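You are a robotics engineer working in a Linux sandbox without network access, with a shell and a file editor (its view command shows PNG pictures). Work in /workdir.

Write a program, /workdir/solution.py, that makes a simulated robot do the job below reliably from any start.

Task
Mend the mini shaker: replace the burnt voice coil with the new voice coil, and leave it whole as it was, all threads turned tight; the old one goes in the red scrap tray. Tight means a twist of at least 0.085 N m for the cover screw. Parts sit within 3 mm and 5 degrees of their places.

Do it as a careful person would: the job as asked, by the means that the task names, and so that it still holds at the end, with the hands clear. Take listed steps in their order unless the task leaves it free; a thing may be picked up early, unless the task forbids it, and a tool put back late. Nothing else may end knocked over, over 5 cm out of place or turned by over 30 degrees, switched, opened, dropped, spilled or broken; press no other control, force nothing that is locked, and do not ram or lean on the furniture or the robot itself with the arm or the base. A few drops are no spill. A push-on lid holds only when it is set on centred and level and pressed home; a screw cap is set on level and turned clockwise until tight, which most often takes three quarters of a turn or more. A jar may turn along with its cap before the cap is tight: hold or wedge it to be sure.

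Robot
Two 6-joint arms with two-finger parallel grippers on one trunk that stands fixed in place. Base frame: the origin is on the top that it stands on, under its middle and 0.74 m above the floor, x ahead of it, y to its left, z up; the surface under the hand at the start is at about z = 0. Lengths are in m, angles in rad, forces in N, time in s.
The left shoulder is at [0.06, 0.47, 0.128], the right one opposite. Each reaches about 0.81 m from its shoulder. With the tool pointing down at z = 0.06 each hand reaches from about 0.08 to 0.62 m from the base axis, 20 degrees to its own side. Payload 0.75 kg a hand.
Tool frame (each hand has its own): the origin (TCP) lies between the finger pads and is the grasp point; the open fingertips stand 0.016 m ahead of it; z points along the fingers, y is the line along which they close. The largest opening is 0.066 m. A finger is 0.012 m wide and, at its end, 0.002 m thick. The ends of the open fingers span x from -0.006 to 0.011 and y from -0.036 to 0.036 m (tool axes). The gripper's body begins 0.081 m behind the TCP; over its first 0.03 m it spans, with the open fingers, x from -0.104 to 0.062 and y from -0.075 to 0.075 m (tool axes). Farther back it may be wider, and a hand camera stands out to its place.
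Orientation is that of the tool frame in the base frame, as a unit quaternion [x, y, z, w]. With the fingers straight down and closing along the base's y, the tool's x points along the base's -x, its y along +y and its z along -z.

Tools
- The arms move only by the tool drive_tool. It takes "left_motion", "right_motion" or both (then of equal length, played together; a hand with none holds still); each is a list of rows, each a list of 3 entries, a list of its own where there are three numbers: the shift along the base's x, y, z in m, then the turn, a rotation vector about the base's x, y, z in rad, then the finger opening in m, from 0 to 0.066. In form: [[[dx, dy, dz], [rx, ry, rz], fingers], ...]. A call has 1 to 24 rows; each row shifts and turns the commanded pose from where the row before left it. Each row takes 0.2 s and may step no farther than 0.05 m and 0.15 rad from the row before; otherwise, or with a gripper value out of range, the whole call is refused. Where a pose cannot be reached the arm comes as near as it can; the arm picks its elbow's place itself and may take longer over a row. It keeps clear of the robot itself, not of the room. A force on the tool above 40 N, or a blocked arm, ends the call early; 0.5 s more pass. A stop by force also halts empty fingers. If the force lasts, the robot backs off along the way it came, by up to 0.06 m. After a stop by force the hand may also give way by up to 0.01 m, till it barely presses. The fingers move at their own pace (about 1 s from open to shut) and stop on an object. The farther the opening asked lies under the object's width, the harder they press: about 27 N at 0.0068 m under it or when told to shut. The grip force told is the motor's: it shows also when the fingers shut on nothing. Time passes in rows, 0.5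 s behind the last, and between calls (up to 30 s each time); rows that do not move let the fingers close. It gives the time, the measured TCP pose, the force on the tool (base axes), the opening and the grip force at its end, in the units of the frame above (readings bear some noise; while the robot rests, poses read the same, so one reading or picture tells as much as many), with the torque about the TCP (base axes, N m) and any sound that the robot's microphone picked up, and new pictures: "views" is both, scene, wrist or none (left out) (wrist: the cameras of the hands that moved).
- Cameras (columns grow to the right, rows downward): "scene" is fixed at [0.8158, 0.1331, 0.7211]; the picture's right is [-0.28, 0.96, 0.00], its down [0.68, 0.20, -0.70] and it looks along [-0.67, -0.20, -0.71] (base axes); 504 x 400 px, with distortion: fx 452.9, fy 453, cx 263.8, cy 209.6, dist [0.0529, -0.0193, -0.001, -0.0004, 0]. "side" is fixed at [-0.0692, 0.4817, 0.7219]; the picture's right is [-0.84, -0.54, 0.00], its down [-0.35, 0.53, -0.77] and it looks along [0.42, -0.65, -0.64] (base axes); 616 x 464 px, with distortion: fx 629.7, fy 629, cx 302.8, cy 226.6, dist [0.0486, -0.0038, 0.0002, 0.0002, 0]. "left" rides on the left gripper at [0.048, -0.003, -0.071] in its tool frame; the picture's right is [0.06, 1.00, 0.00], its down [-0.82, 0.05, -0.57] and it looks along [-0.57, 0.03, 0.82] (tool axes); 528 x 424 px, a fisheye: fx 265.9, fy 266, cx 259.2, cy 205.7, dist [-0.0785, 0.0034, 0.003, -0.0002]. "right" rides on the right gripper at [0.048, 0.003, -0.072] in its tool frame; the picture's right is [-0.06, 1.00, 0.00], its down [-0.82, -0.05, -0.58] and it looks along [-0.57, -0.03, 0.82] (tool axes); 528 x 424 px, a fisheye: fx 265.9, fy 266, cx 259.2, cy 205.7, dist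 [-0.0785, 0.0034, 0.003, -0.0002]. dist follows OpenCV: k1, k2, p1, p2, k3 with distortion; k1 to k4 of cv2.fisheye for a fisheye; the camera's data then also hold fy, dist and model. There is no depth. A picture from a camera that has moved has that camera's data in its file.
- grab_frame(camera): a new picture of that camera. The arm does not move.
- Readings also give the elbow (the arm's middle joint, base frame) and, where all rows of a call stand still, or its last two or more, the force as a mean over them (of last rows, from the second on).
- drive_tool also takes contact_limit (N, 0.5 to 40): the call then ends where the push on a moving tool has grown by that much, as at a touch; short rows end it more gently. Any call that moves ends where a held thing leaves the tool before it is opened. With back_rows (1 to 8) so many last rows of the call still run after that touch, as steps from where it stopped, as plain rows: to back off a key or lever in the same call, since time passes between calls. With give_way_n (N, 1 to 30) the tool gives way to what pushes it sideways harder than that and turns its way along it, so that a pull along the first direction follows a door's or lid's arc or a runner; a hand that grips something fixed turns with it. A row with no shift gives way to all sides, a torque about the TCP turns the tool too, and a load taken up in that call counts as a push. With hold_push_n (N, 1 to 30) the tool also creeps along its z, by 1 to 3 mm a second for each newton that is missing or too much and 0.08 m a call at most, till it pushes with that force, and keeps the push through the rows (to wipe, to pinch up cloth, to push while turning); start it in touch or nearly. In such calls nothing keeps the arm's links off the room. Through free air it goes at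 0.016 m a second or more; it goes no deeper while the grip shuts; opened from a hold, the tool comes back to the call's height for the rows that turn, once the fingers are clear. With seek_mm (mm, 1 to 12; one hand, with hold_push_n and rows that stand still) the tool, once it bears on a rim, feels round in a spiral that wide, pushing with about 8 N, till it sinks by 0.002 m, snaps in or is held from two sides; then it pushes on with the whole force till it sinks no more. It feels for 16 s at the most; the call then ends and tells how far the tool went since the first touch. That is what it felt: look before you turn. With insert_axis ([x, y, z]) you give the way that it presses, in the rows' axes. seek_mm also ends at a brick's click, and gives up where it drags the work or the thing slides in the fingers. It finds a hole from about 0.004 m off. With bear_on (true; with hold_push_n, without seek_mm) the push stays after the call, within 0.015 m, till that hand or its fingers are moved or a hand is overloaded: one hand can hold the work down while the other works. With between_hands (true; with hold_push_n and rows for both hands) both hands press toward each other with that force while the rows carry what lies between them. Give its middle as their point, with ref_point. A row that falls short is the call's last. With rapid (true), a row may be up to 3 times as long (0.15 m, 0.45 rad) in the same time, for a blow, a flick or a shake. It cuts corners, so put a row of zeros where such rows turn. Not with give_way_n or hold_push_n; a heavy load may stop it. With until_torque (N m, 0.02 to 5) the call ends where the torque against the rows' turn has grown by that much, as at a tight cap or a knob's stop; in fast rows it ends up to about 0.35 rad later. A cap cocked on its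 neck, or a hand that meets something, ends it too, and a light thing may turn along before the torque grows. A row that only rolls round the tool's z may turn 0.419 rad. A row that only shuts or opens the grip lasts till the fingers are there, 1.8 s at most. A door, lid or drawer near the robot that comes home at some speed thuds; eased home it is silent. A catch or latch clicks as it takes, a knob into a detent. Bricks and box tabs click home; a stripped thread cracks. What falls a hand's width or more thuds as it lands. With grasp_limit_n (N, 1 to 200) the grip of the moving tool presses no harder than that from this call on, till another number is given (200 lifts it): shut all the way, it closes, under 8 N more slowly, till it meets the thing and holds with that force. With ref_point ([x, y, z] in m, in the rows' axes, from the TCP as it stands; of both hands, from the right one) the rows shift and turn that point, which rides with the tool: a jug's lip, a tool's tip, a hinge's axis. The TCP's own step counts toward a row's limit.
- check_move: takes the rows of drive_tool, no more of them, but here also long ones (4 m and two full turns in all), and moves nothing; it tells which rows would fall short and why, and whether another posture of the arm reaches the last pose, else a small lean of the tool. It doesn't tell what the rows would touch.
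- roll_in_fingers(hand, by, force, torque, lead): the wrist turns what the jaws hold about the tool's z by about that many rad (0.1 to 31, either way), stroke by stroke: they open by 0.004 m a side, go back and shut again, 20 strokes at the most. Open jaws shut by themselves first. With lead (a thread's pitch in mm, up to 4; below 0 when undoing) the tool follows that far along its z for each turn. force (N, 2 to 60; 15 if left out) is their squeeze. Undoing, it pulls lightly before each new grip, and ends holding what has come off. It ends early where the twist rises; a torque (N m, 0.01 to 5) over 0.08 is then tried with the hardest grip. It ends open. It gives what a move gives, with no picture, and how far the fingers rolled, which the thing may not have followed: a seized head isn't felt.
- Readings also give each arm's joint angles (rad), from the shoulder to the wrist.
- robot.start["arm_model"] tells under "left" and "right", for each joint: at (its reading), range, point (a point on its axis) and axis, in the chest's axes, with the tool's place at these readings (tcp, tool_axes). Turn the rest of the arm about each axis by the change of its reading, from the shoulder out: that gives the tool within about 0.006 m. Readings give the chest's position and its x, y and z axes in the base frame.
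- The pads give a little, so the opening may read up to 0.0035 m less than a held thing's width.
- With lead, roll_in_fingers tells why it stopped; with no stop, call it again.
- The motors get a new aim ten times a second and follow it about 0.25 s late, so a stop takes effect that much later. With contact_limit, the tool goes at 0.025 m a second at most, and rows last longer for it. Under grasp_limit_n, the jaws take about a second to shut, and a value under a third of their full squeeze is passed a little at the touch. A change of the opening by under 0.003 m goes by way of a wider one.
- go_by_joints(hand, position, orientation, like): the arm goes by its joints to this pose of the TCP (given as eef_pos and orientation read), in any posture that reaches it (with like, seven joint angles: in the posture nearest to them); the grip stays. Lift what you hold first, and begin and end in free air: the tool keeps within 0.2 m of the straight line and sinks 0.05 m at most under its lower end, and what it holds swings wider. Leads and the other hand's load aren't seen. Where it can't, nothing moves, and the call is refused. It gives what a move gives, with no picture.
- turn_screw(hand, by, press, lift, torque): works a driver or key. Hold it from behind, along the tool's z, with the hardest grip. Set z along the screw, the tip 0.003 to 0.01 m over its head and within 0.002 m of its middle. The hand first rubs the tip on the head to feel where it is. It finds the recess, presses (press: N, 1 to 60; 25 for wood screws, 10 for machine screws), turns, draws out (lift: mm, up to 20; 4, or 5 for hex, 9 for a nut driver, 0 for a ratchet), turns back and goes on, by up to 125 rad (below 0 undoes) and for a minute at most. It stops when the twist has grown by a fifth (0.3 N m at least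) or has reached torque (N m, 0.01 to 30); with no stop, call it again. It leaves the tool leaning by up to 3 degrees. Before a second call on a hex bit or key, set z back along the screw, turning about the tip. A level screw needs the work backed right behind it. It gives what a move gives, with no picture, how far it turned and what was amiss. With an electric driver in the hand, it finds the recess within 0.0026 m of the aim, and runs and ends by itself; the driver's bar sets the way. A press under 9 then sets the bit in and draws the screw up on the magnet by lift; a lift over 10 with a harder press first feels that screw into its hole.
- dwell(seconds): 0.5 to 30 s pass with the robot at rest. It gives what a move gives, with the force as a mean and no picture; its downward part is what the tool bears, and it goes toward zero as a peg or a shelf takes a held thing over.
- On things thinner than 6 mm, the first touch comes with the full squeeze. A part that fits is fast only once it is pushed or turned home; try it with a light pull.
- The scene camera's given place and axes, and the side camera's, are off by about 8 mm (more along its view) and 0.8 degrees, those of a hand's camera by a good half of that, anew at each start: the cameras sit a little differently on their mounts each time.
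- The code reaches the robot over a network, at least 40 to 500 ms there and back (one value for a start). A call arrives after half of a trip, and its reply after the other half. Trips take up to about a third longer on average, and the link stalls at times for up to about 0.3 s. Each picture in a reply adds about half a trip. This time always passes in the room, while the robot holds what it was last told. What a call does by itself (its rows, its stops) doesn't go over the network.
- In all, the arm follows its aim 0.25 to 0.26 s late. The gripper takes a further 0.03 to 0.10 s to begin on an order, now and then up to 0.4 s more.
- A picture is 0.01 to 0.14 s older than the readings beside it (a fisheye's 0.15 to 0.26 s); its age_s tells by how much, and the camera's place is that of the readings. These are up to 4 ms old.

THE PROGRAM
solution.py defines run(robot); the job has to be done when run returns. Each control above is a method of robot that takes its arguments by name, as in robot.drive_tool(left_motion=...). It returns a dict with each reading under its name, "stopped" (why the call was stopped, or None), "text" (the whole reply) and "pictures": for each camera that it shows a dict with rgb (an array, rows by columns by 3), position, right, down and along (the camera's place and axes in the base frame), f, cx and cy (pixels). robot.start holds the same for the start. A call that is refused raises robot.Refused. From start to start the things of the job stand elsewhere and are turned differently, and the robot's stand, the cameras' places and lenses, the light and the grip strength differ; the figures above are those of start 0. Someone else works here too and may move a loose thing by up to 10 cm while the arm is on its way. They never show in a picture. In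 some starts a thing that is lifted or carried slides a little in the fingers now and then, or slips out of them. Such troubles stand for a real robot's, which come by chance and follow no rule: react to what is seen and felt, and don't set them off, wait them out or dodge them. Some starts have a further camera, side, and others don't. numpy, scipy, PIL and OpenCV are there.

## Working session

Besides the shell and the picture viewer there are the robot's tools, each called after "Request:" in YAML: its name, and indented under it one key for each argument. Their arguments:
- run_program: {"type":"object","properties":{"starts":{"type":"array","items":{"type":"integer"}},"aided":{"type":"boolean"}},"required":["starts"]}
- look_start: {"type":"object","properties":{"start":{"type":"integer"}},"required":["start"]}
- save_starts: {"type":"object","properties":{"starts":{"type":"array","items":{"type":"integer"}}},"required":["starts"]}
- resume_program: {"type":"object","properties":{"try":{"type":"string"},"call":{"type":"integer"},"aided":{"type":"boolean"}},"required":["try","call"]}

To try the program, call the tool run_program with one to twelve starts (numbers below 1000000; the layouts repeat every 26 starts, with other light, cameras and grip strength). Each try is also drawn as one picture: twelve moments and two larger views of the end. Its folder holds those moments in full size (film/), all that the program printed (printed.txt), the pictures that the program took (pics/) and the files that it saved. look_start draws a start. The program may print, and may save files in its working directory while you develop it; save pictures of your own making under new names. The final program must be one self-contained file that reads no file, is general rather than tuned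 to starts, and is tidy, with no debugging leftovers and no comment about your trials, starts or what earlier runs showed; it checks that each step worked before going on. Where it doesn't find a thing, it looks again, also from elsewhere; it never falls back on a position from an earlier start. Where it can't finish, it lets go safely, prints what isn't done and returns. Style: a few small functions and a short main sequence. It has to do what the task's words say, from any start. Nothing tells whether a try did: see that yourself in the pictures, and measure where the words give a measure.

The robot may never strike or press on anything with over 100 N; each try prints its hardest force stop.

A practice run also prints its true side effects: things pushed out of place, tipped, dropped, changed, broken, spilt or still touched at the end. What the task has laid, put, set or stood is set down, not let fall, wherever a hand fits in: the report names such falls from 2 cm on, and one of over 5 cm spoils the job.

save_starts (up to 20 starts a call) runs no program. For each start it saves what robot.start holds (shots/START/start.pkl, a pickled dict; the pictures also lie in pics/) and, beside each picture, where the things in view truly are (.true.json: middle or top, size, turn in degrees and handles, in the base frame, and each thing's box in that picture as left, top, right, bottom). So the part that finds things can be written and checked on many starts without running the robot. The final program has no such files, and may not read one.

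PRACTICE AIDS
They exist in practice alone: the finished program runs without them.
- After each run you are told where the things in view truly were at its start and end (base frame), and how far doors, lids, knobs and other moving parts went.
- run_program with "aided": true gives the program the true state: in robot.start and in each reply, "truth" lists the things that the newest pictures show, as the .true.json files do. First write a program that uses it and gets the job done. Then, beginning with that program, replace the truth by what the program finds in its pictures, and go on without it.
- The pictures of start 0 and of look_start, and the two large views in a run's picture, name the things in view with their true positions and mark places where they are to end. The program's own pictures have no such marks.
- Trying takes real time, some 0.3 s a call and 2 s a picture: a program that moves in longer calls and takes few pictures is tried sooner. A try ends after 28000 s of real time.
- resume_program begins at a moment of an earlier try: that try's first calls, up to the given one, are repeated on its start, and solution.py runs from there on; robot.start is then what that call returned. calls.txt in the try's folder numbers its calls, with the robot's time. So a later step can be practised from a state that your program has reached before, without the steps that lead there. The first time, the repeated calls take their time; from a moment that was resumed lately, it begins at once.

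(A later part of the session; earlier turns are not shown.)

View /workdir/tmp/e.png

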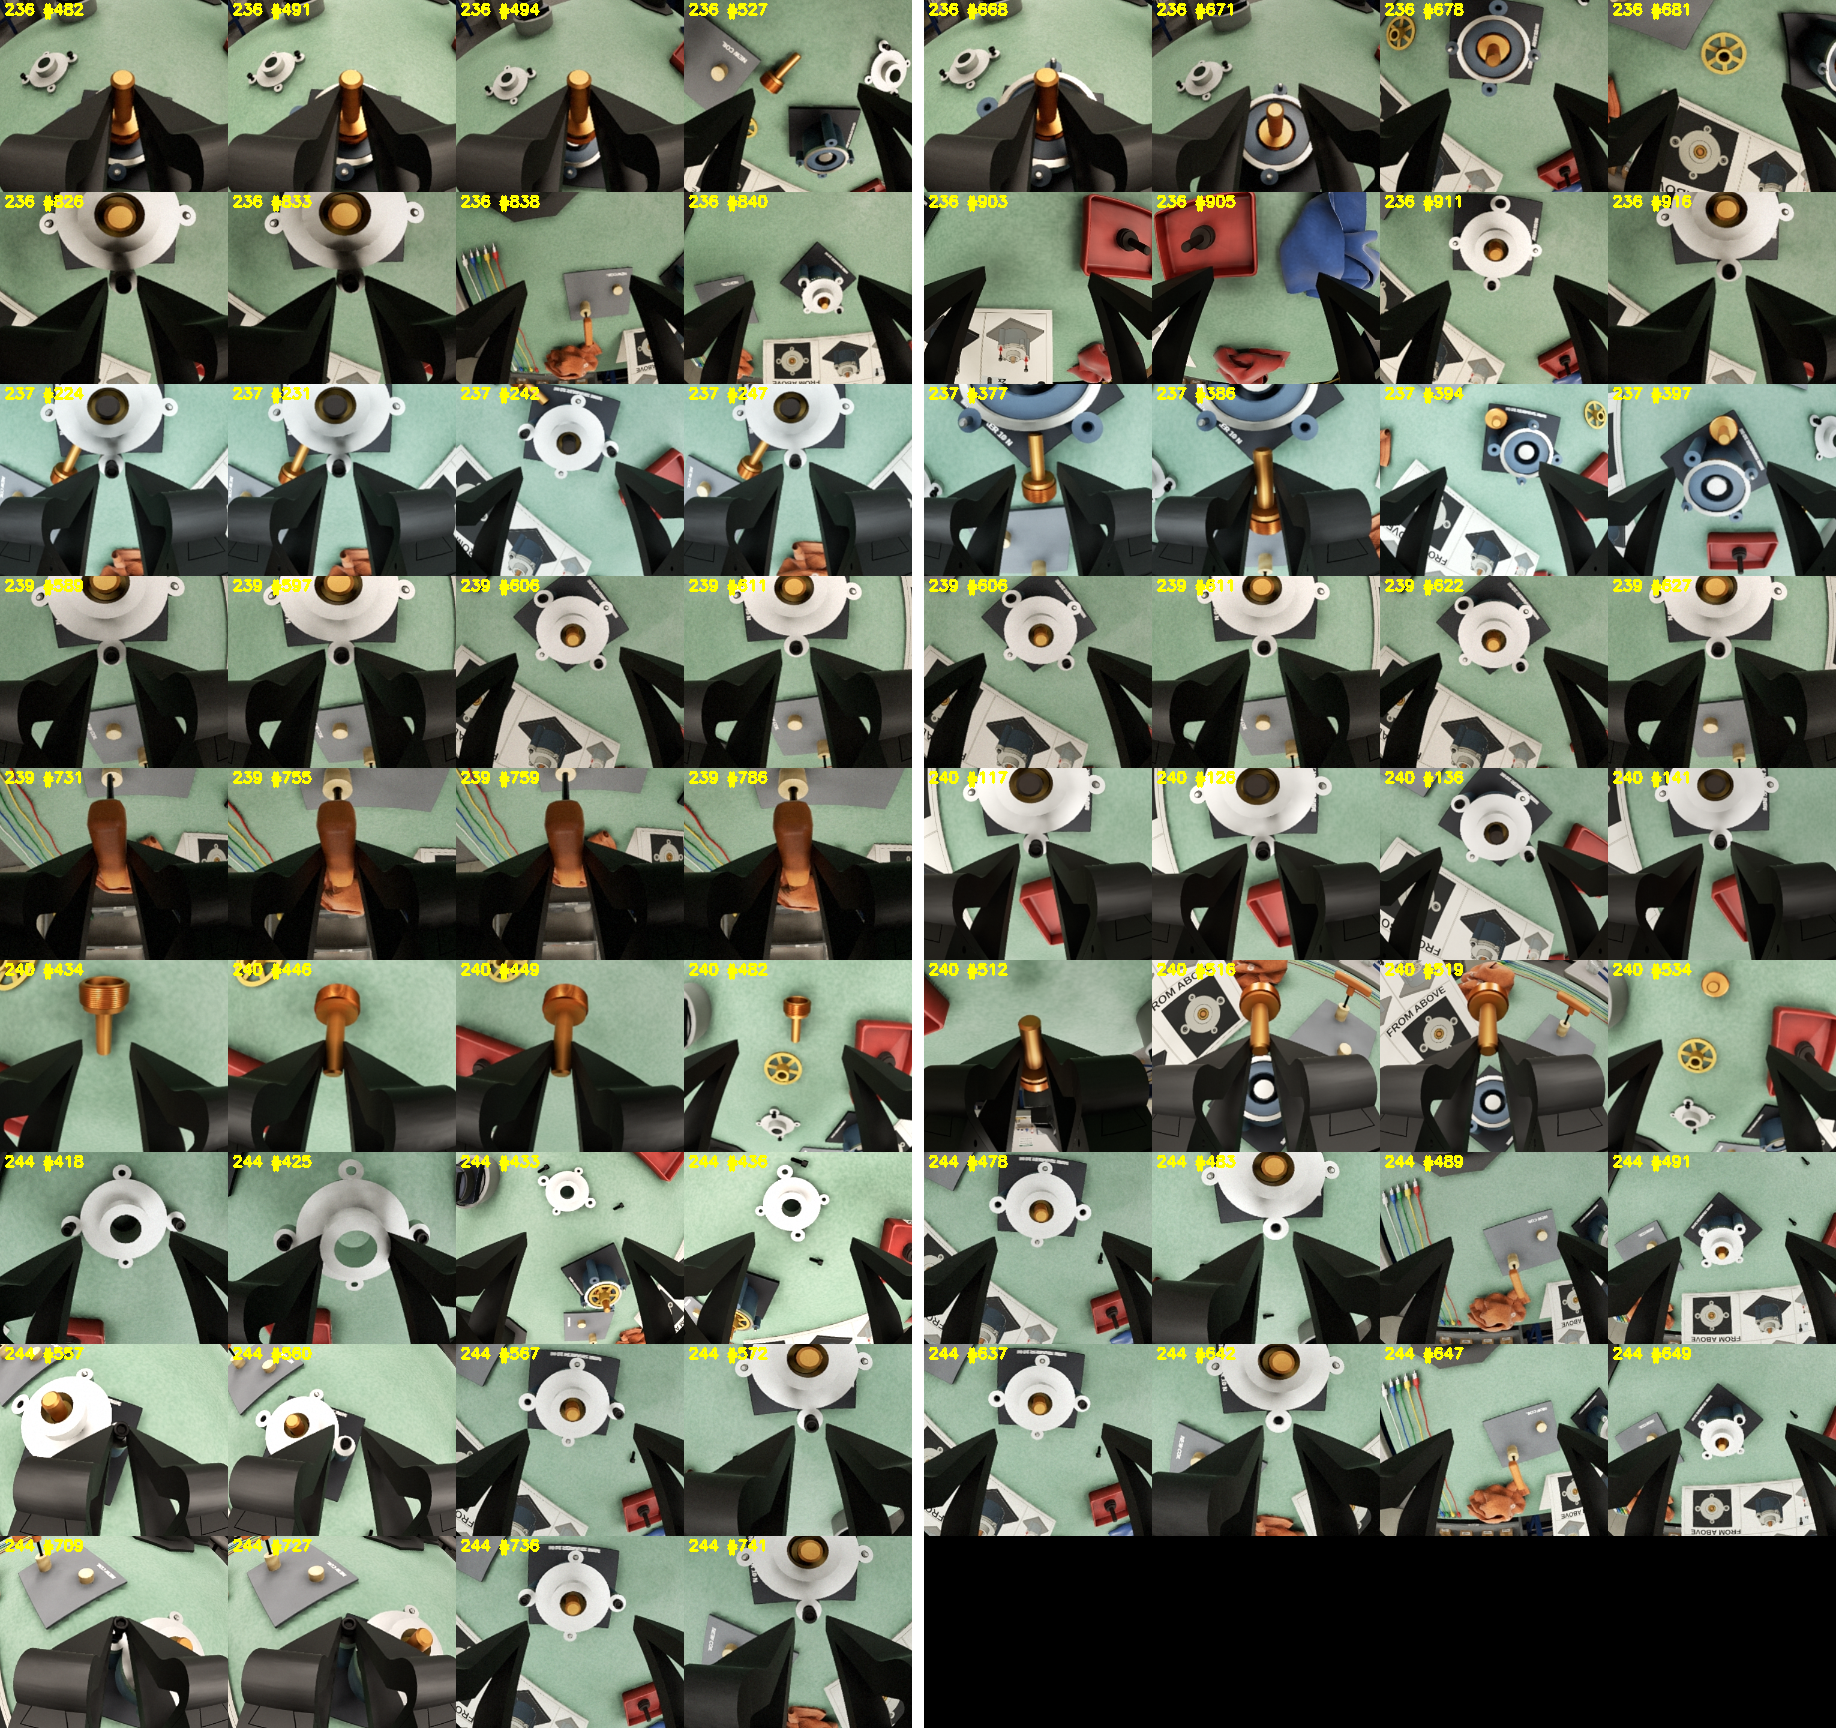

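View /workdir/tmp/f.png

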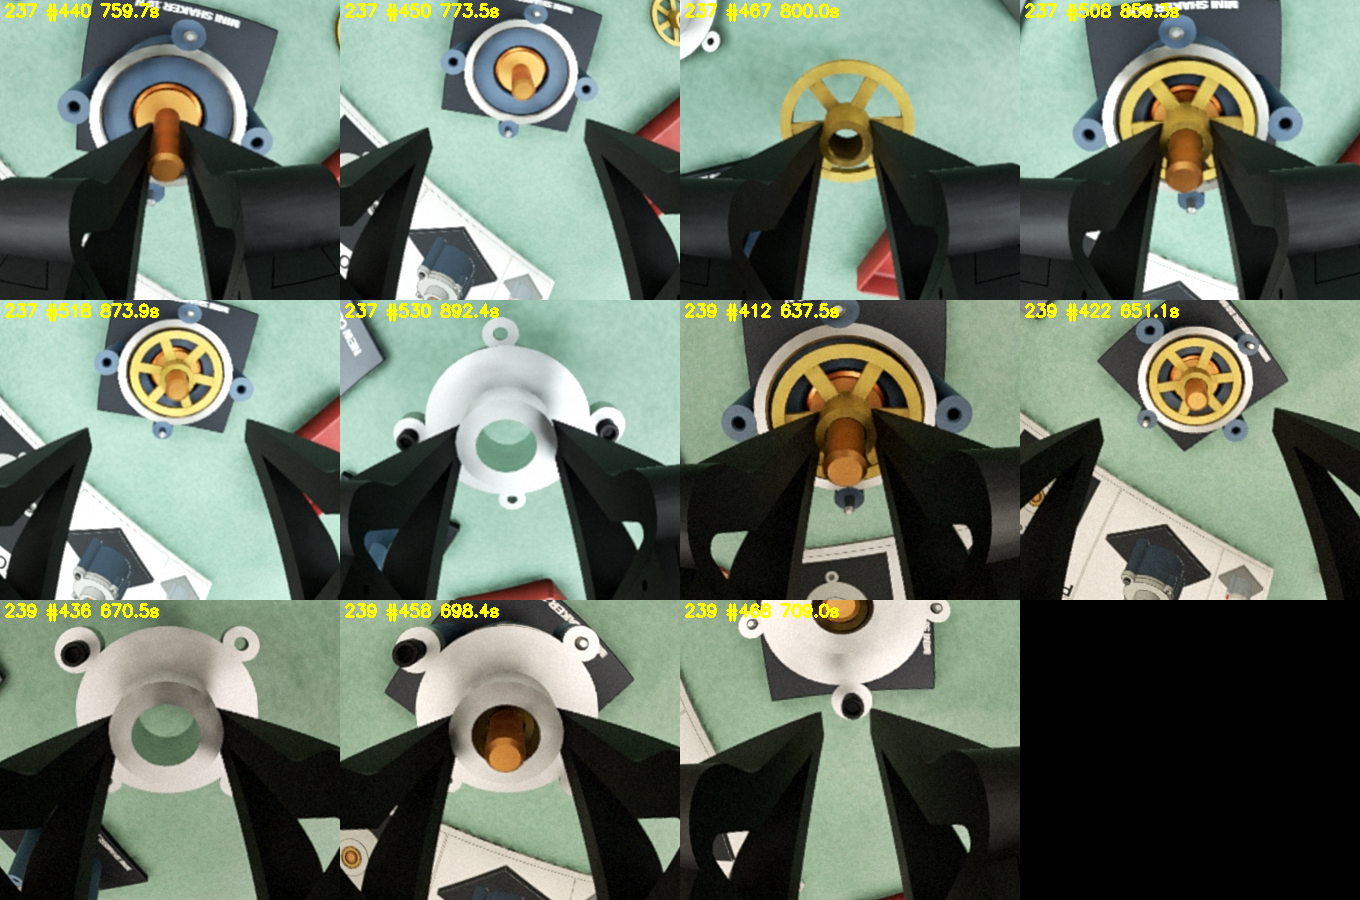

